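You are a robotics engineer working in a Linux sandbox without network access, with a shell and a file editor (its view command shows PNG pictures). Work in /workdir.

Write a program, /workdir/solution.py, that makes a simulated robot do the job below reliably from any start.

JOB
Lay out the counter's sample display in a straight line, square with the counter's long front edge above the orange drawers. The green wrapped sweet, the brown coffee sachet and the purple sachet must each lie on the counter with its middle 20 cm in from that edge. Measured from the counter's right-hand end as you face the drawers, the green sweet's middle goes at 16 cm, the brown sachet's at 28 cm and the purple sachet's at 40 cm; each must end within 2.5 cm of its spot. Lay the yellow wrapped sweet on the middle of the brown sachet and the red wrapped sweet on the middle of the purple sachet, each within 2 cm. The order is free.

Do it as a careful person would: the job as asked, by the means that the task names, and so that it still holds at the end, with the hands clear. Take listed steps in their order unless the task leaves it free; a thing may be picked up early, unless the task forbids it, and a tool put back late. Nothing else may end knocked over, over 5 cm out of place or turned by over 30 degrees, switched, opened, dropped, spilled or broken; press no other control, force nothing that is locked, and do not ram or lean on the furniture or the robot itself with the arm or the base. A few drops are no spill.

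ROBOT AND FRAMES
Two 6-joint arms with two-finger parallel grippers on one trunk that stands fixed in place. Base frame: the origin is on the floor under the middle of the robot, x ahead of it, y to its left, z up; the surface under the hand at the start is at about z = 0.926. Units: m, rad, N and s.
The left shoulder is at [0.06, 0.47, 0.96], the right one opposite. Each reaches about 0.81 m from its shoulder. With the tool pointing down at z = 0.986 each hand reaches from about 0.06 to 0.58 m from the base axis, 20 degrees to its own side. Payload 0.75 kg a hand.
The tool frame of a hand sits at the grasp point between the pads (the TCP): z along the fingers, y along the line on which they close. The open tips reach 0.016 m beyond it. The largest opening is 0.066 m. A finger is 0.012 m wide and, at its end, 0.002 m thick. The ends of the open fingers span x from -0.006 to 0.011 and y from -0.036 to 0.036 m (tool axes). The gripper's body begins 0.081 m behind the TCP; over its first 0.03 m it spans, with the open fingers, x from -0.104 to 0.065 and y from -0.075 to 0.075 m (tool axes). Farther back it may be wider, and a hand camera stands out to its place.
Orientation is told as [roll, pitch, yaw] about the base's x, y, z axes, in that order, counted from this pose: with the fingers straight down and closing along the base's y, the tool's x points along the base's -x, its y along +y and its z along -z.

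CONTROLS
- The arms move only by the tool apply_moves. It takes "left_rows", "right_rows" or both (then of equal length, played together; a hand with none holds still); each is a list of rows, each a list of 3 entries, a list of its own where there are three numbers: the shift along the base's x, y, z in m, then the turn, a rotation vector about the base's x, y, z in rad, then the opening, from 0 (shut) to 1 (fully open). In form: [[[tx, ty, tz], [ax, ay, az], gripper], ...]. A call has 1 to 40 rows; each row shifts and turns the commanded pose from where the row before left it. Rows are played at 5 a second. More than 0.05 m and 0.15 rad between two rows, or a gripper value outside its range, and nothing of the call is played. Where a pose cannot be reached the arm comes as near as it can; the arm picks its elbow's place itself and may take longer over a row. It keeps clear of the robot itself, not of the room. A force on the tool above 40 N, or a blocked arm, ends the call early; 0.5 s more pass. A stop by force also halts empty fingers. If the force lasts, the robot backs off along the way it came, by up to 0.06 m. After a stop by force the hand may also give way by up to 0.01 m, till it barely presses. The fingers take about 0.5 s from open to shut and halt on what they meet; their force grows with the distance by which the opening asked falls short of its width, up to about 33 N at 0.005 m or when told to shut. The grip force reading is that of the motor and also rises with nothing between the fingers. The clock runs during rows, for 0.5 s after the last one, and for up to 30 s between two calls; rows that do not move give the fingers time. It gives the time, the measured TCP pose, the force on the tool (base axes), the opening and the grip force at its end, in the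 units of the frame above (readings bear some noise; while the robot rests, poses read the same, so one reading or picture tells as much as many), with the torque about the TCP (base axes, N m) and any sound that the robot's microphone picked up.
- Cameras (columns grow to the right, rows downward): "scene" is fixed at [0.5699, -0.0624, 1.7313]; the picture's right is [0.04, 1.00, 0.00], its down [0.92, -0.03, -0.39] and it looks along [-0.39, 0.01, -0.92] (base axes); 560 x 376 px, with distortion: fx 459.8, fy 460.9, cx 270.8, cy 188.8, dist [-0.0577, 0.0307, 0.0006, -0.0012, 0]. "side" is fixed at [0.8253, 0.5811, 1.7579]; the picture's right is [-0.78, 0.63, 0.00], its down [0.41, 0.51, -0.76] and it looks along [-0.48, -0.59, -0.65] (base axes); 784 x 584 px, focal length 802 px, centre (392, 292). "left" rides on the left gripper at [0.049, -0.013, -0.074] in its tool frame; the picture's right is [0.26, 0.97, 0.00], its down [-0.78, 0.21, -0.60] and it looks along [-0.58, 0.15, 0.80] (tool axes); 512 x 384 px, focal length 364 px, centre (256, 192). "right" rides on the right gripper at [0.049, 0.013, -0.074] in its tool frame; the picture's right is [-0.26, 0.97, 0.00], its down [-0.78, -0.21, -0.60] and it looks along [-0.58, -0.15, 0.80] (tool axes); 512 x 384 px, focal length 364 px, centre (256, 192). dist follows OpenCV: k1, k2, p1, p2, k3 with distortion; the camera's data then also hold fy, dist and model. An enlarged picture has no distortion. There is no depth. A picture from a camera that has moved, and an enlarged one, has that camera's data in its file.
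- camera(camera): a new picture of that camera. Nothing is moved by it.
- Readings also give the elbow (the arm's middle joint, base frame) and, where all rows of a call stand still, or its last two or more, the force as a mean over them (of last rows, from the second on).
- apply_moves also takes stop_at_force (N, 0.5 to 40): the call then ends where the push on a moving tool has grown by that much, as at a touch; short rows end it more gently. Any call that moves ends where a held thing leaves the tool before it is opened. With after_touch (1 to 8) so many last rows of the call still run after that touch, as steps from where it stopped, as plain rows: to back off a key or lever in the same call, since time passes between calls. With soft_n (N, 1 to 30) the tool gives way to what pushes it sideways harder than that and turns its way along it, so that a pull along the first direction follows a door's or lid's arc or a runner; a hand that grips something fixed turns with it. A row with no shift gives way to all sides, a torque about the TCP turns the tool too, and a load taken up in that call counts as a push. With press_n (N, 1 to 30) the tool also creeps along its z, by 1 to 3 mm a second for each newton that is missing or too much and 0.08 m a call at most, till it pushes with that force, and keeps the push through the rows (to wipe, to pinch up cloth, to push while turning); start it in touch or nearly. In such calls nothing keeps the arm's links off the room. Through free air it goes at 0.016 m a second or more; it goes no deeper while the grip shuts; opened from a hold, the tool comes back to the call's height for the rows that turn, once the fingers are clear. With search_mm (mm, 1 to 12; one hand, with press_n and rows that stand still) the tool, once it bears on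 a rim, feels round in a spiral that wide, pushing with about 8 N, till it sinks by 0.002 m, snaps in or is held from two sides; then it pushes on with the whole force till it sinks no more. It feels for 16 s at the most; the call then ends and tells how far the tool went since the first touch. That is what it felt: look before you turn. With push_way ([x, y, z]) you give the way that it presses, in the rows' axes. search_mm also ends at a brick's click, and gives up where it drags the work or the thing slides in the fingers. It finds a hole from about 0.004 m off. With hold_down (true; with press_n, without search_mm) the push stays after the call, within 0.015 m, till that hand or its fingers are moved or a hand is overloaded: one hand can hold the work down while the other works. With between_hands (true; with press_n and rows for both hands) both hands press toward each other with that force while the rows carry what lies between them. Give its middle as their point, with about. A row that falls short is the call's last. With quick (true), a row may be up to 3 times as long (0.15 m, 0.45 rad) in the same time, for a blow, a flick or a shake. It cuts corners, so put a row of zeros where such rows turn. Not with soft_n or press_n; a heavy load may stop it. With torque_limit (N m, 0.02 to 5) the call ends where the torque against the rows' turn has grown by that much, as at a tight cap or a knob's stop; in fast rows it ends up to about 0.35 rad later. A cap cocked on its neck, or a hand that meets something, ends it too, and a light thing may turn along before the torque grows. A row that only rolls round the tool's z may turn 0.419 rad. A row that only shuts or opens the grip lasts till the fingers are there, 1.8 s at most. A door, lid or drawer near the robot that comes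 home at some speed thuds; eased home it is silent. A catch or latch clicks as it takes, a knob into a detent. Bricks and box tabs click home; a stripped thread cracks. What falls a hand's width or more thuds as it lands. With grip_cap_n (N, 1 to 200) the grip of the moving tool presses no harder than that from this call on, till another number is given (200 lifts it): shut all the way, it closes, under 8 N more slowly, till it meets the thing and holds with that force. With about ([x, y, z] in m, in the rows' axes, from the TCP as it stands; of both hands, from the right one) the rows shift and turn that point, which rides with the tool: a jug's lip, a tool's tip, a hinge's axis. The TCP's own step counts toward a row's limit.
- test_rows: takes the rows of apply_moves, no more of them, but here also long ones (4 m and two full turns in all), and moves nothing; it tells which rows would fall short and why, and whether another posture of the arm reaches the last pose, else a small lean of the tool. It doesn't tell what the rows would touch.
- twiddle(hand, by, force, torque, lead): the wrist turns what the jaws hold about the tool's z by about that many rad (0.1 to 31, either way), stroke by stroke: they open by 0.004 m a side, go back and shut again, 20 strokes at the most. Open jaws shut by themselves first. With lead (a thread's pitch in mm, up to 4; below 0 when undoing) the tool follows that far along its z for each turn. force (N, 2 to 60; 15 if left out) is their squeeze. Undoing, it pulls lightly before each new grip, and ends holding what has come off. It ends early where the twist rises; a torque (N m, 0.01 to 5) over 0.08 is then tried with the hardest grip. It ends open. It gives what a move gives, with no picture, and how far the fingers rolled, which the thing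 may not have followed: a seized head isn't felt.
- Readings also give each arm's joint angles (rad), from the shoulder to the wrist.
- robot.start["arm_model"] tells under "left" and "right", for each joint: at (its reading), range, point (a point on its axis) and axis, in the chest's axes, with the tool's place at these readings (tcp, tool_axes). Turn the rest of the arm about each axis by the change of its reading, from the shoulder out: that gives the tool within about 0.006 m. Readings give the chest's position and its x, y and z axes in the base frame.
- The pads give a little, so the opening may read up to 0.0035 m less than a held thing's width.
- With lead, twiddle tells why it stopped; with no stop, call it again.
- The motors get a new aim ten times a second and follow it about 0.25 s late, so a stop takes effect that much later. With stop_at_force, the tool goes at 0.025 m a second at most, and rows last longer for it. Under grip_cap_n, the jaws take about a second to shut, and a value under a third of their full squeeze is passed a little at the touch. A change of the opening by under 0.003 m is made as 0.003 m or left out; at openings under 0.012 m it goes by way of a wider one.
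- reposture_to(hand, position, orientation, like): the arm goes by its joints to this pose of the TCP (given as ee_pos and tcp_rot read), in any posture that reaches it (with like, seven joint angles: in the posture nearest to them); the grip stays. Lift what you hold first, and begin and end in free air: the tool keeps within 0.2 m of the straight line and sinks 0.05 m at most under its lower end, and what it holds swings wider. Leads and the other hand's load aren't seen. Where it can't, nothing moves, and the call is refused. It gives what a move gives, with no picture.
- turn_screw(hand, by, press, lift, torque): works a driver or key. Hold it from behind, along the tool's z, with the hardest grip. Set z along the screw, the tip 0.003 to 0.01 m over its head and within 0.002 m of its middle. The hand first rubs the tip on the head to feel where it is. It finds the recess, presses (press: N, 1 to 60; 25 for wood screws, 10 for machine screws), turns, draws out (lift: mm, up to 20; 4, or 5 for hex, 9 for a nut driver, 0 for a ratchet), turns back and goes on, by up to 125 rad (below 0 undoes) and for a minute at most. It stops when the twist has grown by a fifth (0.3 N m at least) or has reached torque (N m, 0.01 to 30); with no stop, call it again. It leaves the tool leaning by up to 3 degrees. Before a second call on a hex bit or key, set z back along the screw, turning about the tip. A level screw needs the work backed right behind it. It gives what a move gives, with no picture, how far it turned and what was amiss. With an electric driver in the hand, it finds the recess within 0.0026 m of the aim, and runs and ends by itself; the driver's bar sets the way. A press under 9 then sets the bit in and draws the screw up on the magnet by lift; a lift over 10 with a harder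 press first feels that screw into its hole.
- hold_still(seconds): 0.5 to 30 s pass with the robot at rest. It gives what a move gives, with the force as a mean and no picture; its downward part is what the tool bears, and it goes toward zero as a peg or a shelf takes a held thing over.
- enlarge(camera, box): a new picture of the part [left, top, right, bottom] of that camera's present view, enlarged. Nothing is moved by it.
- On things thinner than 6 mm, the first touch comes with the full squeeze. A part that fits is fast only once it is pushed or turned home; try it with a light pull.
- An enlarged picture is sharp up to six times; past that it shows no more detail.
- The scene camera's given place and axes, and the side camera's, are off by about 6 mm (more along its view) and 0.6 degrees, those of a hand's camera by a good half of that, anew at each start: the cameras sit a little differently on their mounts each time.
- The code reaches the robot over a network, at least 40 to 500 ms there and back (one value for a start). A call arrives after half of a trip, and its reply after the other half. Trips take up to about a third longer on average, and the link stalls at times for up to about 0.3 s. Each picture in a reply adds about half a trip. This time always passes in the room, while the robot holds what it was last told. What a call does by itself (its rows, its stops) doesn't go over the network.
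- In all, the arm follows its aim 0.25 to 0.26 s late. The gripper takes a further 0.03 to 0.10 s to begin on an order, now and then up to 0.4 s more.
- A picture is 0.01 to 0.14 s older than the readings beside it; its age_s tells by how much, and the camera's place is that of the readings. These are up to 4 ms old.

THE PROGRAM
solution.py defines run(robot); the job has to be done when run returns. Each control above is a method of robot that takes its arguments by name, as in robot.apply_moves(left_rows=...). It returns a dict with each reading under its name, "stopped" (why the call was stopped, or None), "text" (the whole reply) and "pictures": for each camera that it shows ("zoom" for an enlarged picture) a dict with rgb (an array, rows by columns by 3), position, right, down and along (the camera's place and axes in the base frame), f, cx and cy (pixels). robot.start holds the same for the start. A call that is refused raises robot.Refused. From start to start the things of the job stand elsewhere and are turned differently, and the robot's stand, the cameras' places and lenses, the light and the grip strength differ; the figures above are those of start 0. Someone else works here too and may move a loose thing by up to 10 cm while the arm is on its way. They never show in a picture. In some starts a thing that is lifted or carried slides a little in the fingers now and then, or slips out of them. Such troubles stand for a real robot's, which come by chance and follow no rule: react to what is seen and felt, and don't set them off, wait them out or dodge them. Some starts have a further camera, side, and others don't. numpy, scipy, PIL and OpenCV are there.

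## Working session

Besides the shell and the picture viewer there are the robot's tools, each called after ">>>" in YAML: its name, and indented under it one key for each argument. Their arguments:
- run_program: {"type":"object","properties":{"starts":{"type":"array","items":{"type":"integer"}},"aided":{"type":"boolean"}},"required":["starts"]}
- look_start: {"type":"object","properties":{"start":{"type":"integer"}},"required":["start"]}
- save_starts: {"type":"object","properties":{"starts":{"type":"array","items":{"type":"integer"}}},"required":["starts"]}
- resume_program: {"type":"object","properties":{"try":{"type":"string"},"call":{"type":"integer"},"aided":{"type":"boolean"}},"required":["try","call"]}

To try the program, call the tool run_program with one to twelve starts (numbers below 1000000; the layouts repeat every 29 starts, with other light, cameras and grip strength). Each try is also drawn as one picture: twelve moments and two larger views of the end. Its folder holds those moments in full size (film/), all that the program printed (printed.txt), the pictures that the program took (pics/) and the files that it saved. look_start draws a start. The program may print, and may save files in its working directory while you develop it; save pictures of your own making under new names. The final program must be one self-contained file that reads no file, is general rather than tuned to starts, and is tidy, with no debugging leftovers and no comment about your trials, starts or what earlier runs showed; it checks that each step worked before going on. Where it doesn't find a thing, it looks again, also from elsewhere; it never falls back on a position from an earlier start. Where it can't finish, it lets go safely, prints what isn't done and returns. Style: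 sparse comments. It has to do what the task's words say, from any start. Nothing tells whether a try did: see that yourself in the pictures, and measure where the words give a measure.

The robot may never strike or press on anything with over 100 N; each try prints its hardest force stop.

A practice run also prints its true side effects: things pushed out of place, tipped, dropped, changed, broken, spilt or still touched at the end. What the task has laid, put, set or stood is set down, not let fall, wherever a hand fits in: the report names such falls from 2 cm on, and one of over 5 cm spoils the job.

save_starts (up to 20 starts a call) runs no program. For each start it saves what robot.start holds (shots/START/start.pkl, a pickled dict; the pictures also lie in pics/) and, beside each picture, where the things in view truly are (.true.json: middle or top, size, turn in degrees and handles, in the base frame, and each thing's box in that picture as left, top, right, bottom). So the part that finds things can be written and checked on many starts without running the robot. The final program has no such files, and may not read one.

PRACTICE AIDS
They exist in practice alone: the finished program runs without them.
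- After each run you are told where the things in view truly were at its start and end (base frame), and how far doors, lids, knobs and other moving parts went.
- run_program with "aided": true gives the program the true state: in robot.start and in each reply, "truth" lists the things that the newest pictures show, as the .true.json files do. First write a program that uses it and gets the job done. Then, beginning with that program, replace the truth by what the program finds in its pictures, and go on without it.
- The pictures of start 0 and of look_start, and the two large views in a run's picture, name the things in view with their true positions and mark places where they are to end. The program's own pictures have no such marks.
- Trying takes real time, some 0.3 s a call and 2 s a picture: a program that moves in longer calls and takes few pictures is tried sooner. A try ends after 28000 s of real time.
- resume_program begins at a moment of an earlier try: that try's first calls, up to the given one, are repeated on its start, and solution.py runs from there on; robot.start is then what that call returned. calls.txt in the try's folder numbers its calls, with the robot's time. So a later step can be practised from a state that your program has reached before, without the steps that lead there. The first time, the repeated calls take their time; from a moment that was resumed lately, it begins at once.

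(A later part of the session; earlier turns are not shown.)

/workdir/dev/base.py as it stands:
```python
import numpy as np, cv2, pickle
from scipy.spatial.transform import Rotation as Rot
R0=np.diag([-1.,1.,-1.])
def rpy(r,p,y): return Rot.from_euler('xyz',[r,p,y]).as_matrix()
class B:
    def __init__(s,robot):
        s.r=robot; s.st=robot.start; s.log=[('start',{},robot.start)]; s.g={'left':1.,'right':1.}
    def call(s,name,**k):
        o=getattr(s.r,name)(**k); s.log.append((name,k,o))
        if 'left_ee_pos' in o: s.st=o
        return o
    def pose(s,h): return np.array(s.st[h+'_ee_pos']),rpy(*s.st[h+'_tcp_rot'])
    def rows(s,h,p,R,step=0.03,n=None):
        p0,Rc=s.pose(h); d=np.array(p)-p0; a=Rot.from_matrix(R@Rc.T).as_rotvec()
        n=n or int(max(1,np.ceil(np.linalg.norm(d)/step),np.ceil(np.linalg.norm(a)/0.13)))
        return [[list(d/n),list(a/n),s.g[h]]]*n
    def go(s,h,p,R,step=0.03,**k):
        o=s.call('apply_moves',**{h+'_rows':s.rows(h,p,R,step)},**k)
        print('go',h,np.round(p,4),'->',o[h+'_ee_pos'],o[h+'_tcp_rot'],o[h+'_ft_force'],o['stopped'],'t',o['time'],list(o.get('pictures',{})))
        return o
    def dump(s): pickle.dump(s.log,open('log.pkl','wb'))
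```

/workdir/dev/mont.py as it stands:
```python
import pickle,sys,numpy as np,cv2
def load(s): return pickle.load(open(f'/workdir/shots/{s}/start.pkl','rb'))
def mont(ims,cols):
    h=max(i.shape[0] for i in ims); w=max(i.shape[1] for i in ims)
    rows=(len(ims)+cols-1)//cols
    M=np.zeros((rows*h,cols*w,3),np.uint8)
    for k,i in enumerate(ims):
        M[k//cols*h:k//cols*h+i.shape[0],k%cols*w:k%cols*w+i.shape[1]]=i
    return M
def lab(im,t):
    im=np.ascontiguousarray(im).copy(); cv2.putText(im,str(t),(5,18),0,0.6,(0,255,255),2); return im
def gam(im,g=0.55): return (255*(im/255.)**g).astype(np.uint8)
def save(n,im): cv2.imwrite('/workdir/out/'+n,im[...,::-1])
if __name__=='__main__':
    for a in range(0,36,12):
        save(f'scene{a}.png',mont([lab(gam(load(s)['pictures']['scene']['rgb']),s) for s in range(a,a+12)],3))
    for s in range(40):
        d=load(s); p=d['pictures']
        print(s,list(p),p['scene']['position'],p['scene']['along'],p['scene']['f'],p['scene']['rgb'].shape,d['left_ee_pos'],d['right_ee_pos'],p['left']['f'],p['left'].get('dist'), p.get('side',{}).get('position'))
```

```bash
cd /workdir; ls runs/004_start0 runs/004_start0/pics; head -c 6000 runs/004_start0/printed.txt | grep -v "^right_\|^left_\|^chest"; head -20 runs/004_start0/calls.txt | cut -c1-200
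```

```text
runs/004_start0:
calls.txt
film
film.png
log.pkl
pics
printed.txt
solution.py

runs/004_start0/pics:
000_left.json
000_left.png
000_right.json
000_right.png
000_scene.json
000_scene.png
000_side.json
000_side.png
004_scene.json
004_scene.png
005_zoom.json
005_zoom.png
006_zoom.json
006_zoom.png
007_zoom.json
007_zoom.png
017_left.json
017_left.png
020_left.json
020_left.png
go right [ 0.28 -0.55  1.12] -> [0.2783, -0.5485, 1.124] [0.016, 0.002, 0.005] [-8.5, 3.4, -10.2] None t 3.8 []
time: 3.8
right joints allow a turn about the tool's z of: [3.316, -2.618]
go left [0.28 0.55 1.12] -> [0.278, 0.5495, 1.1235] [-0.021, 0.0, -0.005] [-7.1, -4.3, -10.2] None t 7.8 []
taken dict_keys(['stopped', 'text', 'taken', 'truth', 'pictures'])
2.66 times; it has an f, cx and cy of its own {'position': array([ 0.5699, -0.0624,  1.7313]), 'right': array([0.0371, 0.9993, 0.    ]), 'down': array([ 0.9196, -0.0341, -0.3914]), 'along': array([-0.3911,  0.0145, -0.9202]), 'f': 1224.6, 'cx': 524.2, 'cy': 103.9, 'age_s': 0.066, 'rgb': (375, 560, 3)}
{'position': array([ 0.5699, -0.0624,  1.7313]), 'right': array([0.0371, 0.9993, 0.    ]), 'down': array([ 0.9196, -0.0341, -0.3914]), 'along': array([-0.3911,  0.0145, -0.9202]), 'f': 448.8, 'cx': 269.8, 'cy': 188.7, 'age_s': 0.063, 'rgb': (375, 560, 3)}
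[0.43, 0.05, 0.94] every row is in reach dict_keys(['stopped', 'text', 'every row is in reach', 'truth', 'pictures'])
[0.48, 0.05, 0.94] left hand would fall short: row 1 (row 1: the arm is stretched; short by 0.019 m and 0.0 rad; no clear posture reaches the last pose from here; it does with the tool turned by [-0.524, 0.0, 0.0] rad about the base axes) dict_keys(['stopped', 'text', 'left hand would fall short', 'truth', 'pictures'])
[0.48, 0.0, 0.94] every row is in reach dict_keys(['stopped', 'text', 'every row is in reach', 'truth', 'pictures'])
[0.43, -0.07, 0.94] left hand would fall short: row 1 (row 1: the arm is stretched; short by 0.013 m and 0.017 rad; no clear posture reaches the last pose from here; it does with the tool turned by [-0.436, 0.0, -0.297] rad about the base axes) dict_keys(['stopped', 'text', 'left hand would fall short', 'truth', 'pictures'])
go left [0.285 0.128 1.05 ] -> [0.2853, 0.1324, 1.0499] [0.009, -0.002, 0.007] [-7.5, 12.1, -7.7] None t 16.6 []
go left [0.285 0.128 1.05 ] -> [0.2866, 0.128, 1.0506] [0.007, -0.002, 0.003] [-7.1, 12.7, -6.1] None t 17.8 []
go left [0.285 0.128 1.   ] -> [0.2856, 0.1244, 1.0062] [-0.003, -0.009, -0.002] [2.2, -2.1, 6.0] None t 19.2 []
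go left [0.285 0.128 1.   ] -> [0.2828, 0.1263, 0.9968] [0.0, 0.004, -0.002] [2.4, -4.6, 6.3] None t 20.4 []
go left [0.285 0.128 0.97 ] -> [0.2839, 0.1298, 0.9708] [-0.003, 0.002, -0.003] [0.8, -2.5, 4.8] None t 22.4 []
[0.2843, 0.1297, 0.9694]
[0.2843, 0.1299, 0.9691]
y+2 [0.2856, 0.1315, 0.9683] [-0.002, 0.004, -0.003]
y+2 [0.2857, 0.1336, 0.9663] [0.003, 0.007, -0.002]
y+2 [0.2856, 0.1358, 0.964] [0.009, 0.01, -0.002]
y+2 [0.2858, 0.1377, 0.9625] [0.012, 0.014, -0.002]
y+2 [0.2845, 0.1399, 0.9595] [0.019, 0.017, -0.002]
y+2 [0.285, 0.1422, 0.9579] [0.021, 0.021, -0.002]
y-2 [0.285, 0.1424, 0.958] [0.021, 0.021, -0.002]
y-2 [0.2854, 0.1417, 0.9585] [0.019, 0.019, -0.002]
y-2 [0.2864, 0.1403, 0.9609] [0.014, 0.016, -0.002]
y-2 [0.2867, 0.1377, 0.9637] [0.009, 0.01, -0.002]
y-2 [0.2857, 0.1361, 0.9644] [0.005, 0.01, -0.002]
y-2 [0.2862, 0.1346, 0.966] [0.002, 0.007, -0.002]
go left [0.35 0.22 1.  ] -> [0.3482, 0.2163, 0.9878] [0.016, 0.026, 0.0] [-0.3, -1.6, -8.2] None t 41.7 []
go left [0.35 0.22 0.97] -> [0.3518, 0.2196, 0.9756] [-0.007, -0.003, 0.001] [10.6, -10.8, 2.1] None t 43.0 []
z-4 [0.3518, 0.2197, 0.9725] [-0.009, -0.007, 0.001] [11.3, -10.4, 1.9] [0.15, 0.28, 0.02] None
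z-4 [0.352, 0.2197, 0.9709] [-0.012, -0.011, 0.002] [10.5, -9.1, 2.9] [0.15, 0.35, 0.0] None
z-4 [0.3519, 0.2199, 0.9675] [-0.016, -0.014, 0.002] [7.9, -6.5, 3.7] [0.15, 0.35, 0.04] None
z-4 [0.3523, 0.2197, 0.965] [-0.017, -0.018, 0.002] [6.5, -4.6, 4.3] [0.15, 0.32, 0.02] None
z-4 [0.3517, 0.2198, 0.9624] [-0.019, -0.019, 0.002] [5.3, -4.8, 4.7] [0.16, 0.3, 0.04] None
z-4 [0.3524, 0.2194, 0.9608] [-0.023, -0.024, 0.002] [2.8, -4.0, 5.9] [0.15, 0.31, 0.06] None
z-4 [0.352, 0.2201, 0.9574] [-0.024, -0.026, 0.002] [1.6, -3.0, 5.5] [0.14, 0.29, 0.08] None
z-4 [0.3519, 0.2198, 0.9545] [-0.028, -0.028, 0.002] [2.2, -2.0, 6.5] [0.16, 0.33, 0.02] None
z-4 [0.3517, 0.2203, 0.9516] [-0.028, -0.028, 0.002] [2.1, -1.6, 5.8] [0.13, 0.33, 0.01] None
z-4 [0.3518, 0.2205, 0.9481] [-0.028, -0.03, 0.002] [2.0, -1.6, 9.2] [0.09, 0.32, -0.05] None
z-4 [0.3524, 0.2198, 0.9474] [-0.033, -0.035, -0.002] [1.8, -1.9, 15.0] [-0.11, 0.4, -0.06] None
z-4 [0.3527, 0.2194, 0.9471] [-0.038, -0.04, -0.004] [3.0, -2.0, 21.1] [-0.25, 0.44, -0.15] None
go left [0.35 0.22 1.  ] -> [0.347, 0.2237, 0.9814] [0.026, 0.021, 0.005] [-4.9, 5.4, -6.2] None t 58.9 []
go left [0.35 0.22 0.92] -> [0.3475, 0.2231, 0.9801] [0.023, 0.018, 0.005] [-7.1, 6.6, -6.5] stopped in row 1 (left hand): the force on the tool changed by as much as was asked; the commanded pose now lies on the row's line, as far along as the tool got t 60.6 []
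time: 60.6
1 3.8 s apply_moves
2 7.8 s apply_moves
3 8.3 s camera
4 9.0 s enlarge
5 9.7 s enlarge
6 10.4 s enlarge
7 11.0 s test_rows
8 11.5 s test_rows
9 12.1 s test_rows
10 12.6 s test_rows
11 16.6 s apply_moves
12 17.8 s apply_moves
13 19.2 s apply_moves
14 20.4 s apply_moves
15 20.9 s camera
16 22.4 s apply_moves
17 22.9 s camera
18 24.4 s apply_moves
19 25.8 s apply_moves
20 27.0 s apply_moves
```

View /workdir/runs/004_start0/film.png

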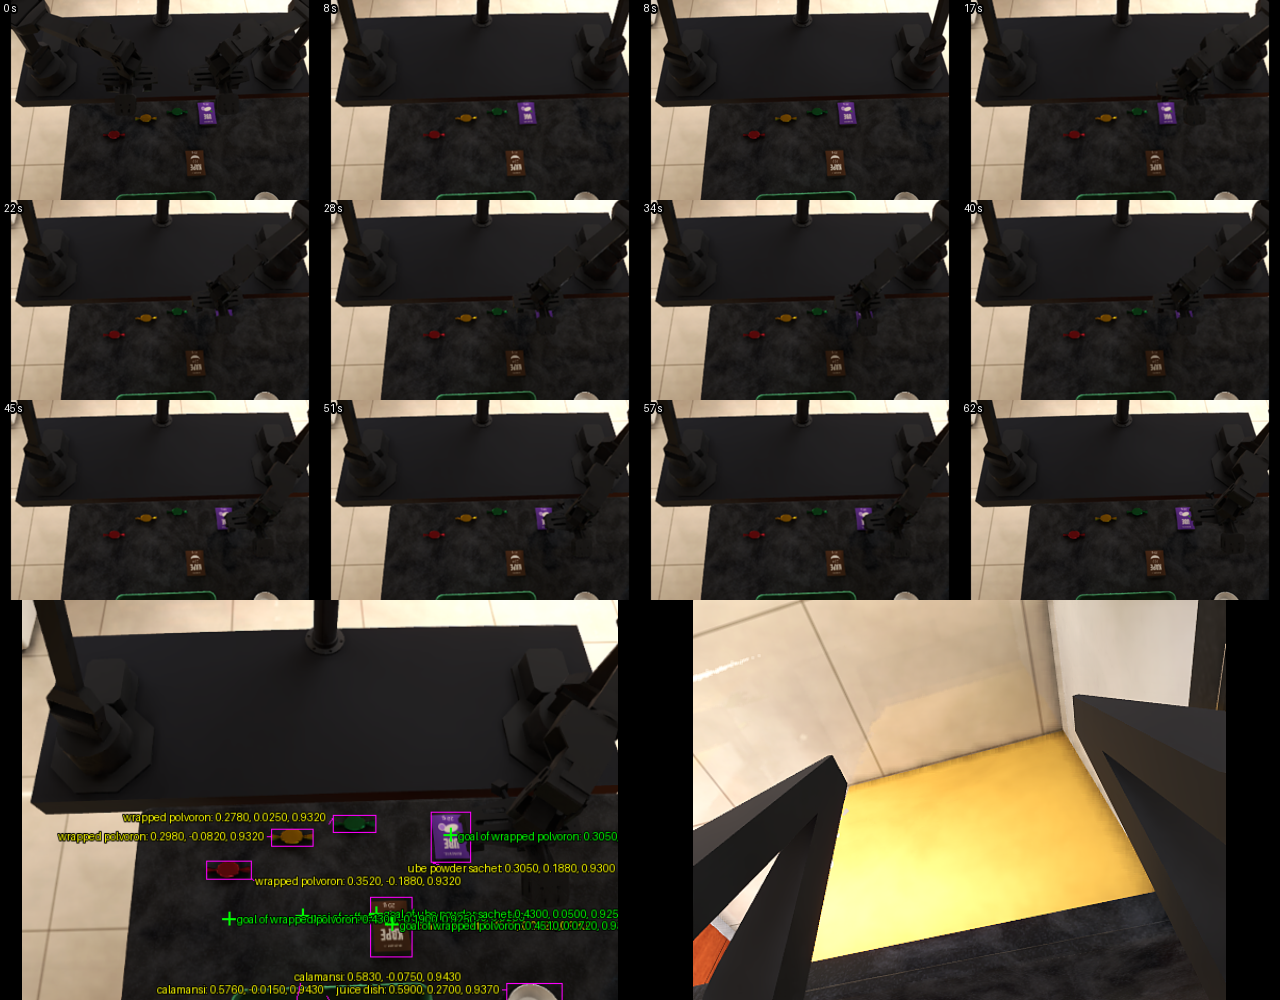

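```bash
cd /workdir; python3 -c "
import sys; sys.path.insert(0,'dev')
from mont import *
r=lambda n: cv2.imread('runs/004_start0/pics/'+n+'.png')[...,::-1]
save('a.png',mont([gam(r('005_zoom')),gam(r('006_zoom')),r('017_left'),r('020_left')],2))
L=pickle.load(open('runs/004_start0/log.pkl','rb'))
for i,(n,k,o) in enumerate(L):
    if 'truth' in o and i in (3,11,12,13,15,17,19): print(i,n,[ (t['name'][:3],t['centre'],t.get('box')) for t in (o['truth']['things'] if isinstance(o['truth'],dict) else o['truth']) if 'ube' in t['name']])
"
```

```text
3 camera [('ube', [0.285, 0.128, 0.93], None)]
11 apply_moves [('ube', [0.285, 0.128, 0.93], None)]
12 apply_moves [('ube', [0.285, 0.128, 0.93], None)]
13 apply_moves [('ube', [0.285, 0.128, 0.93], None)]
15 camera [('ube', [0.306, 0.187, 0.93], None)]
17 camera [('ube', [0.306, 0.187, 0.93], None)]
19 apply_moves [('ube', [0.306, 0.187, 0.93], None)]
```

View /workdir/out/a.png

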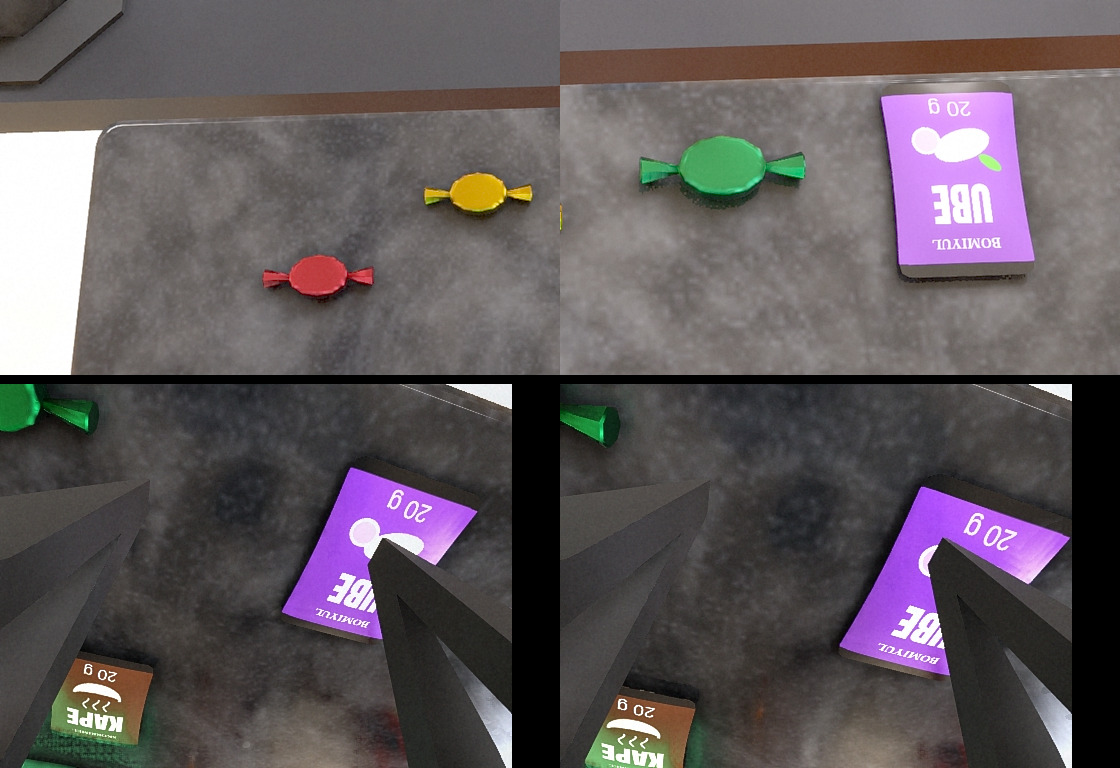

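```bash
cd /workdir; cat > dev/camerr.py <<'E'
import sys,json; sys.path.insert(0,'dev')
from mont import *
def ray(p,u,v):
    if 'dist' in p:
        K=np.array([[p['f'],0,p['cx']],[0,p['fy'],p['cy']],[0,0,1]])
        x,y=cv2.undistortPoints(np.array([[[u,v]]],float),K,np.array(p['dist']))[0,0]
    else: x,y=(u-p['cx'])/p['f'],(v-p['cy'])/p['f']
    return p['along']+x*p['right']+y*p['down']
for s in range(0,20):
    d=load(s); line=f'{s}: '
    for c in ['scene','side','left','right']:
        p=d['pictures'][c]; H,W=p['rgb'].shape[:2]; E=[]
        for t in json.load(open(f'shots/{s}/pics/000_{c}.true.json'))['things']:
            if 'box' in t and ('sachet' in t['name'] or 'polv' in t['name']):
                l,tp,r,b=t['box']
                if l>0 and tp>0 and r<W and b<H:
                    w=ray(p,(l+r)/2,(tp+b)/2); q=p['position']+w*(t['centre'][2]-p['position'][2])/w[2]
                    E.append(np.round((q-t['centre'])[:2]*1000).astype(int).tolist())
        line+=f" {c} {E if c in('left','right') else np.round(np.mean(E,0))}"
    print(line)
E
python3 dev/camerr.py
cat > dev/kin.py <<'E'
import numpy as np
from scipy.spatial.transform import Rotation as Rot
R0=np.diag([-1.,1.,-1.])
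class Kin:
    def __init__(s,st,h):
        m=st['arm_model'][h]; s.at=np.array(m['at']); s.pt=np.array(m['point']); s.ax=np.array(m['axis']); s.tcp=np.array(m['tcp']); s.A=np.array(m['tool_axes']).T
        s.c=np.array(st['chest position']); s.C=np.array(st['chest axes']).T
    def fk(s,q):
        R=np.eye(3); t=np.zeros(3); axs=[];pts=[]
        for j in range(7):
            axs.append(R@s.ax[j]); pts.append(R@s.pt[j]+t)
            Rj=Rot.from_rotvec(s.ax[j]*(q[j]-s.at[j])).as_matrix()
            t=R@(s.pt[j]-Rj@s.pt[j])+t; R=R@Rj
        p=R@s.tcp+t
        J=np.array([np.r_[s.C@np.cross(a,p-o),s.C@a] for a,o in zip(axs,pts)]).T
        return s.c+s.C@p, s.C@R@s.A@R0, J
    def ik(s,p,R,q):
        q=np.array(q,float)
        for i in range(50):
            p0,Rc,J=s.fk(q); e=np.r_[p-p0,Rot.from_matrix(R@Rc.T).as_rotvec()]
            if np.abs(e).max()<1e-6: break
            q+=np.linalg.lstsq(J,e,rcond=1e-4)[0].clip(-.3,.3)
        return q
E
python3 -c "
import sys; sys.path.insert(0,'dev')
from kin import *; import pickle
np.set_printoptions(precision=3,suppress=True,linewidth=200)
L=pickle.load(open('runs/004_start0/log.pkl','rb'))
st=L[0][2]; K=Kin(st,'left')
pc=np.array(st['left_ee_pos']); Rc=Rot.from_euler('xyz',st['left_tcp_rot']).as_matrix(); ql=np.array(st['left_joint angles'])
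for n,k,o in L[1:-2]:
    if n=='apply_moves' and 'left_rows' in k:
        for r in k['left_rows']: pc=pc+r[0]; Rc=Rot.from_rotvec(r[1]).as_matrix()@Rc
        q=np.array(o['left_joint angles']); qc=K.ik(pc,Rc,q); p,R,J=K.fk(q)
        w=np.r_[o['left_ft_force'],o['left_moment']]
        print('dq',np.delete(q-ql,2),'e',np.delete(qc-q,2),'tau',np.delete(J.T@w,2).round(2),'fk',((p-o['left_ee_pos'])*1000).round(1)); ql=q
"
```

```text
0:  scene [-0. -1.] side [8. 2.] left [[7, 2]] right [[6, 0], [8, 0]]
1:  scene [9. 4.] side [ 7. -3.] left [[16, 15], [4, 14], [8, 31]] right [[6, 2], [9, 2]]
2:  scene [-11.   3.] side [-4. -7.] left [[-4, -12]] right [[-11, 3]]
3:  scene [2. 4.] side [ 5. -1.] left [] right [[5, 3]]
4:  scene [19. -3.] side [-2. -2.] left [[-21, -6]] right [[-16, 5]]
5:  scene [ -4. -17.] side [-2.  2.] left [[-10, 8]] right [[-11, -18], [-6, -2], [-16, -3]]
6:  scene [ 2. 22.] side [-0.  4.] left [[6, -1], [3, 1]] right [[17, 0]]
7:  scene [7. 5.] side [-1.  8.] left [[-8, 3]] right []
8:  scene [-6.  3.] side [ 4. -4.] left [[6, 5], [28, -10]] right [[1, -13], [-1, 8]]
9:  scene [ 2. -2.] side [4. 2.] left [] right [[-26, 8]]
10:  scene [ 1. -3.] side [5. 3.] left [[3, -17], [5, -16]] right [[-1, 10], [-7, 10]]
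11:  scene [ 10. -10.] side [ 5. -7.] left [[-3, -9], [-4, -12]] right [[-20, 6], [-27, 17]]
12:  scene [14. -7.] side [3. 3.] left [[-4, 15], [3, 12]] right [[-20, 19]]
13:  scene [ 2. 13.] side [-1.  6.] left [] right [[-12, 20], [-11, 15], [-10, 19]]
14:  scene [-1.  2.] side [-3. -3.] left [[-16, -30]] right [[-8, 16]]
15:  scene [8. 8.] side [2. 1.] left [[-11, 0], [-16, -3]] right [[7, 9]]
16:  scene [ 8. -0.] side [-5. -6.] left [[-5, 2], [-13, 1]] right [[0, -3], [6, -3]]
17:  scene [-6.  0.] side [ 6. -9.] left [[16, -6], [13, -1], [10, -6]] right [[12, 5]]
18:  scene [-3. -3.] side [-2.  2.] left [[-9, 10], [7, 14]] right [[-6, 8], [-3, 5], [-8, 15]]
19:  scene [ 7. 16.] side [-7.  1.] left [] right [[8, -22], [0, -2], [3, 2]]
dq [-1.41  -0.62   0.576  0.017  0.039 -1.413] e [ 0.017 -0.     0.011 -0.019 -0.019  0.019] tau [0.32 0.69 3.75 0.17 1.27 0.04] fk [ 0.  -0.3 -0.2]
dq [ 1.349  0.555 -0.354 -0.024 -0.203  1.359] e [ 0.006  0.023 -0.02  -0.006  0.008  0.003] tau [-0.18  1.48  4.73  0.04  2.47 -0.02] fk [0.5 0.1 0. ]
dq [ 0.004  0.014 -0.021  0.     0.007  0.   ] e [ 0.005  0.017 -0.01   0.001 -0.002 -0.   ] tau [-0.48  1.24  4.7  -0.37  2.95  0.03] fk [-0.   0.3 -0.1]
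dq [ 0.007  0.009  0.136  0.    -0.159  0.002] e [-0.001  0.014  0.015  0.006 -0.014 -0.005] tau [-0.24 -2.06 -2.21 -0.23 -0.32 -0.05] fk [ 0.2 -0.2 -0.1]
dq [ 0.     0.     0.032  0.008 -0.021 -0.003] e [-0.007  0.011  0.007  0.004 -0.008 -0.007] tau [ 0.19 -2.02 -2.77 -0.01 -0.66  0.01] fk [-0.3  0.  -0.2]
dq [-0.009  0.009  0.076  0.002 -0.09  -0.009] e [-0.004  0.02  -0.001 -0.001 -0.005 -0.001] tau [ 0.31 -1.66 -1.81  0.04 -0.23 -0.02] fk [ 0.6 -0.4 -0.2]
dq [ 0.     0.     0.004  0.    -0.004  0.   ] e [-0.004  0.02  -0.005 -0.001 -0.001 -0.001] tau [ 0.1  -1.67 -1.22 -0.01  0.24  0.01] fk [-0. -0.  0.]
dq [0. 0. 0. 0. 0. 0.] e [-0.004  0.02  -0.005 -0.001 -0.001 -0.001] tau [ 0.1  -1.58 -1.37 -0.04  0.05  0.01] fk [-0.  -0.2  0.3]
dq [-0.005  0.001  0.003  0.     0.    -0.005] e [-0.001  0.013 -0.001 -0.001 -0.003  0.001] tau [ 0.19 -1.72 -2.44  0.03 -0.68  0.02] fk [-0.1 -0.  -0.1]
dq [-0.004  0.     0.007  0.    -0.002 -0.004] e [-0.     0.008 -0.    -0.002 -0.003  0.002] tau [ 0.5  -1.55 -2.84  0.21 -0.95  0.06] fk [ 0.3  0.1 -0.2]
dq [-0.003  0.     0.007  0.    -0.001 -0.002] e [ 0.     0.003 -0.    -0.002 -0.004  0.002] tau [ 0.84 -0.83 -2.56  0.31 -1.24 -0.01] fk [ 0.5 -0.   0.1]
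dq [-0.002  0.     0.007  0.    -0.002 -0.003] e [-0.001 -0.002  0.    -0.002 -0.004  0.002] tau [ 0.36 -0.82 -3.79  0.11 -2.01  0.01] fk [ 0.1 -0.2 -0.4]
dq [-0.002 -0.001  0.011  0.    -0.002  0.   ] e [-0.001 -0.007 -0.003 -0.002 -0.004 -0.001] tau [ 0.16 -0.11 -4.34  0.   -2.74  0.03] fk [ 0.5  0.3 -0.1]
dq [-0.003 -0.002  0.007  0.    -0.003 -0.005] e [-0.001 -0.01  -0.003 -0.002 -0.003  0.001] tau [ 0.52 -0.   -4.87  0.18 -3.14  0.01] fk [ 0.2 -0.2  0.3]
dq [0.    0.    0.002 0.    0.    0.   ] e [ 0.002 -0.005 -0.012 -0.002 -0.001  0.004] tau [ 0.21  1.4  -0.21  0.03 -0.85 -0.01] fk [-0.1  0.1 -0.4]
dq [ 0.     0.    -0.004  0.     0.     0.   ] e [ 0.004  0.001 -0.016 -0.002  0.001  0.007] tau [-0.16  2.47  3.05 -0.22  0.68 -0.05] fk [ 0.1 -0.2  0.2]
dq [ 0.     0.    -0.007  0.     0.001  0.   ] e [ 0.007  0.006 -0.016 -0.002  0.002  0.01 ] tau [-0.25  1.86  3.45 -0.22  1.22 -0.03] fk [ 0.1 -0.2 -0.2]
dq [ 0.003  0.    -0.01   0.     0.002  0.003] e [ 0.007  0.011 -0.013 -0.002  0.002  0.009] tau [-0.47  1.6   3.85 -0.37  1.64 -0.07] fk [ 0.2 -0.3 -0.1]
dq [ 0.004  0.    -0.002  0.     0.002  0.005] e [ 0.006  0.016 -0.019 -0.001  0.002  0.007] tau [-0.65  1.58  4.58 -0.45  2.16 -0.05] fk [-0.   0.3 -0.2]
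dq [ 0.002  0.002 -0.007  0.     0.     0.   ] e [ 0.006  0.02  -0.019 -0.001  0.004  0.01 ] tau [-0.24  1.13  4.5  -0.2   2.41 -0.04] fk [-0.1 -0.3 -0.6]
dq [-0.257 -0.068  0.017  0.     0.075 -0.253] e [ 0.004 -0.014 -0.014 -0.008  0.002  0.007] tau [ 0.49  2.81  1.78  0.28 -0.58  0.05] fk [ 0.2  0.1 -0.2]
dq [-0.01  -0.013  0.058 -0.002 -0.084 -0.01 ] e [ 0.006 -0.011  0.002 -0.011 -0.008  0.011] tau [ 0.41 -0.31 -4.51  0.38 -2.75  0.08] fk [ 0.1 -0.6 -0. ]
dq [-0.002 -0.001  0.012  0.    -0.014  0.   ] e [ 0.008 -0.007 -0.    -0.011 -0.007  0.011] tau [ 0.19 -0.23 -4.52  0.18 -2.76  0.02] fk [0.1 0.2 0. ]
dq [ 0.     0.     0.007  0.    -0.01   0.   ] e [ 0.008 -0.003  0.002 -0.011 -0.009  0.011] tau [ 0.03 -0.61 -4.39  0.13 -2.42  0.  ] fk [-0.   0.2 -0.4]
dq [ 0.     0.     0.011  0.    -0.016  0.   ] e [ 0.008  0.     0.    -0.011 -0.006  0.011] tau [-0.12 -0.98 -3.62  0.09 -1.69  0.04] fk [ 0.1 -0.1 -0.2]
dq [ 0.     0.     0.008  0.    -0.014  0.   ] e [ 0.008  0.004  0.001 -0.011 -0.005  0.011] tau [-0.3  -1.27 -3.19 -0.04 -1.26  0.02] fk [ 0.1 -0.2  0.1]
dq [ 0.     0.     0.011  0.    -0.012  0.   ] e [ 0.008  0.008 -0.001 -0.011 -0.005  0.011] tau [ 0.04 -1.46 -3.11  0.12 -1.12  0.04] fk [ 0.2  0.2 -0.5]
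dq [ 0.     0.     0.005  0.    -0.011  0.   ] e [ 0.008  0.012  0.002 -0.011 -0.007  0.011] tau [ 0.41 -1.94 -2.77  0.34 -0.65  0.06] fk [ 0.   0.1 -0.3]
dq [ 0.     0.     0.012  0.    -0.015  0.   ] e [ 0.008  0.016 -0.001 -0.011 -0.005  0.012] tau [ 0.4  -1.81 -2.22  0.34 -0.36  0.08] fk [ 0.  -0.2 -0.3]
dq [ 0.     0.001  0.009  0.    -0.014  0.   ] e [ 0.008  0.02  -0.002 -0.011 -0.003  0.012] tau [ 0.01 -2.16 -2.42  0.12 -0.29  0.02] fk [ 0.2 -0.  -0.3]
dq [ 0.     0.002  0.007  0.    -0.009 -0.002] e [ 0.008  0.022 -0.001 -0.012 -0.007  0.014] tau [-0.07 -1.92 -2.14  0.09 -0.24  0.02] fk [ 0.2 -0.3 -0.1]
dq [ 0.     0.002  0.009  0.    -0.014  0.   ] e [ 0.008  0.025 -0.002 -0.012 -0.006  0.014] tau [ 0.02 -3.26 -3.14  0.1  -0.29 -0.04] fk [ 0.1 -0.6  0.1]
dq [ 0.     0.     0.003  0.    -0.009 -0.003] e [ 0.008  0.03   0.003 -0.012 -0.009  0.017] tau [ 0.16 -5.58 -4.92  0.36 -0.43 -0.04] fk [ 0.2 -0.4  0. ]
dq [-0.002 -0.004  0.005  0.002 -0.008 -0.004] e [ 0.01   0.039  0.005 -0.014 -0.014  0.021] tau [-0.02 -8.   -7.08  0.34 -0.77 -0.12] fk [0.3 0.2 0.5]
dq [ 0.007  0.    -0.12  -0.01   0.207  0.019] e [ 0.008  0.013 -0.025 -0.005  0.011  0.01 ] tau [-0.32  1.78  3.31 -0.19  1.   -0.02] fk [ 0.2 -0.2  0.4]
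```

```bash
cd /workdir; cat > dev/camfit.py <<'E'
import sys,json,itertools; sys.path.insert(0,'dev')
from mont import *
from scipy.optimize import least_squares
from scipy.spatial.transform import Rotation as Rot
np.set_printoptions(precision=1,suppress=True,linewidth=200)
for s in range(0,24):
    d=load(s)
    for c in ['left','right']:
        p=d['pictures'][c]; H,W=p['rgb'].shape[:2]
        T=[t for t in json.load(open(f'shots/{s}/pics/000_{c}.true.json'))['things'] if 'box' in t and ('sachet' in t['name'] or 'polv' in t['name'])]
        A=np.array([p['right'],p['down'],p['along']]); tcp=np.array(d[c+'_ee_pos'])
        def res(x):
            R=Rot.from_rotvec(x[3:]).as_matrix(); pos=tcp+x[:3]+R@(p['position']-tcp); r=[]
            for t in T:
                C=np.array(list(itertools.product([-.5,.5],repeat=3)))*t['size']
                C=C@Rot.from_euler('z',t['yaw'],degrees=True).as_matrix().T+t['centre']
                q=(C-pos)@R@A.T; u=q[:,:2]/q[:,2:]*p['f']+[p['cx'],p['cy']]
                bb=np.r_[u.min(0),u.max(0)]
                for k in range(4):
                    if 0<t['box'][k]<(W,H)[k%2]: r.append(bb[k]-t['box'][k])
            return np.r_[r,x[:3]/0.02,x[3:]/0.2]
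        f=least_squares(res,np.zeros(6)); n=len(f.fun)-6
        if n>=8: print(s,c,n,'mm',f.x[:3]*1000,'deg',np.degrees(f.x[3:]),'rms %.1f'%np.sqrt(np.mean(f.fun[:-6]**2)))
E
python3 dev/camfit.py
```

```text
0 left 10 mm [ 2.1  6.2 -3.8] deg [-3.8  2.   1.1] rms 2.5
0 right 10 mm [38.2 19.3 14.3] deg [-5.9 15.6 -1.5] rms 6.3
1 left 12 mm [ 9.3 59.3 28.4] deg [-20.1   9.   -6.6] rms 9.8
1 right 11 mm [ 53.3 -16.3   8.7] deg [ 3.5 17.9  4.4] rms 6.3
5 left 12 mm [12.  -5.  -3.8] deg [-0.1  0.5  0.8] rms 16.9
5 right 14 mm [-23.5   7.6   1. ] deg [-0.5 -9.3  0.1] rms 12.5
6 left 8 mm [-3.3 -8.8 -8.5] deg [3.  0.2 1.2] rms 0.5
8 left 10 mm [ 89.1 -99.3 -30.2] deg [25.1 27.3  6.7] rms 9.5
8 right 11 mm [86.9 52.5 13. ] deg [-15.5  30.6   1.5] rms 14.6
10 left 11 mm [34.2 29.1  9. ] deg [-2.5 13.4 -2.4] rms 5.7
10 right 11 mm [48.4 -4.7  9.1] deg [-2.3 14.6  5. ] rms 5.5
11 left 11 mm [31.6 14.5 33.6] deg [ 0.4 11.4 -1.7] rms 5.6
11 right 10 mm [60.5 54.1 23.1] deg [-20.4  14.2  -0.5] rms 6.5
12 left 8 mm [-12.   -7.   -3.8] deg [-3.  -2.3  2. ] rms 0.9
13 right 12 mm [41.1 27.4 16.3] deg [-13.8  11.6  -1.3] rms 5.3
15 left 11 mm [ -6.1   5.4 -14.5] deg [ 0.8 -6.1 -0.8] rms 12.1
16 left 10 mm [ 2.3 -4.2 -1.2] deg [ 1.5 -0.3 -0.7] rms 2.8
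16 right 8 mm [-79.3  61.8 -48.2] deg [-21.1 -31.6  -4.1] rms 1.1
17 left 12 mm [ 6.6 22.5  6.5] deg [-5.7  7.   0.2] rms 4.2
18 left 8 mm [-34.7  19.5 -31.8] deg [-11.6 -16.7   2.1] rms 2.4
18 right 12 mm [16.3 30.3 10.3] deg [-10.3   6.3  -1.6] rms 4.3
19 right 12 mm [15.5 27.6 49.1] deg [-3.5 10.8  1.4] rms 11.6
20 right 12 mm [32.8  9.3 20.9] deg [-5.5  9.2  2. ] rms 11.6
21 left 11 mm [ -3.2  47.5 -17.3] deg [-8.6 -3.5 -4.5] rms 10.7
21 right 10 mm [ 42.8 -35.1  14.4] deg [ 5.6 10.6  3.8] rms 7.1
22 right 11 mm [12.2 32.7  2.9] deg [-7.9  4.4 -1.9] rms 5.7
23 left 8 mm [10.7 35.4 22.7] deg [-5.1 -0.5 -5.1] rms 6.2
23 right 11 mm [60.  -7.3 11.6] deg [ 3.6 21.4  2.6] rms 8.2
```

```bash
cd /workdir; cat dev/base.py > solution.py; cat >> solution.py <<'E'
def proj(p,P):
    q=(np.array(P)-p['position'])@np.array([p['right'],p['down'],p['along']]).T
    return q[...,:2]/q[...,2:]*p['f']+[p['cx'],p['cy']]
def truth(b,name):
    T=b.log[-1][2]['truth']; T=T['things'] if isinstance(T,dict) else T
    return [t for t in T if name in t['name']]
def run(robot):
    b=B(robot); I=np.eye(3)
    b.go('right',[0.28,-0.55,1.12],I)
    b.go('left',[0.28,0.55,1.12],I)
    o=b.call('camera',camera='scene'); p=o['pictures']['scene']
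    S=truth(b,'sachet'); W=truth(b,'polv')
    for c in [(0.3,-0.3),(0.3,-0.1),(0.3,0.1),(0.3,0.3),(0.46,-0.3),(0.46,-0.1),(0.46,0.1),(0.46,0.3)]:
        u=proj(p,[[c[0]+a,c[1]+d,0.926] for a in(-.1,.1) for d in(-.11,.11)])
        box=np.r_[u.min(0),u.max(0)].clip(0,[560,376,560,376])
        try: b.call('enlarge',camera='scene',box=[int(v) for v in box])
        except Exception as e: print('refused',e)
    b.call('camera',camera='side')
    for t,lean in zip(S,(0.3,0)):
        R=rpy(0,-lean,0); c=np.array(t['centre'])
        for z in (0.12,0.075,0.045):
            b.go('left',c+[0,0,z],R); b.go('left',c+[0,0,z],R); b.call('camera',camera='left')
        b.go('left',c+[0,0,0.12],R)
    b.go('left',[0.28,0.55,1.12],I)
    for t,yaw,lean in zip(W,(1.57,1.57,-1.57),(0.3,0,0)):
        R=rpy(lean,0,0)@rpy(0,0,yaw); c=np.array(t['centre'])
        for z in (0.12,0.075,0.045):
            b.go('right',c+[0,0,z],R); b.go('right',c+[0,0,z],R); b.call('camera',camera='right')
        b.go('right',c+[0,0,0.12],R)
    b.dump()
E
```

```text
(no output)
```

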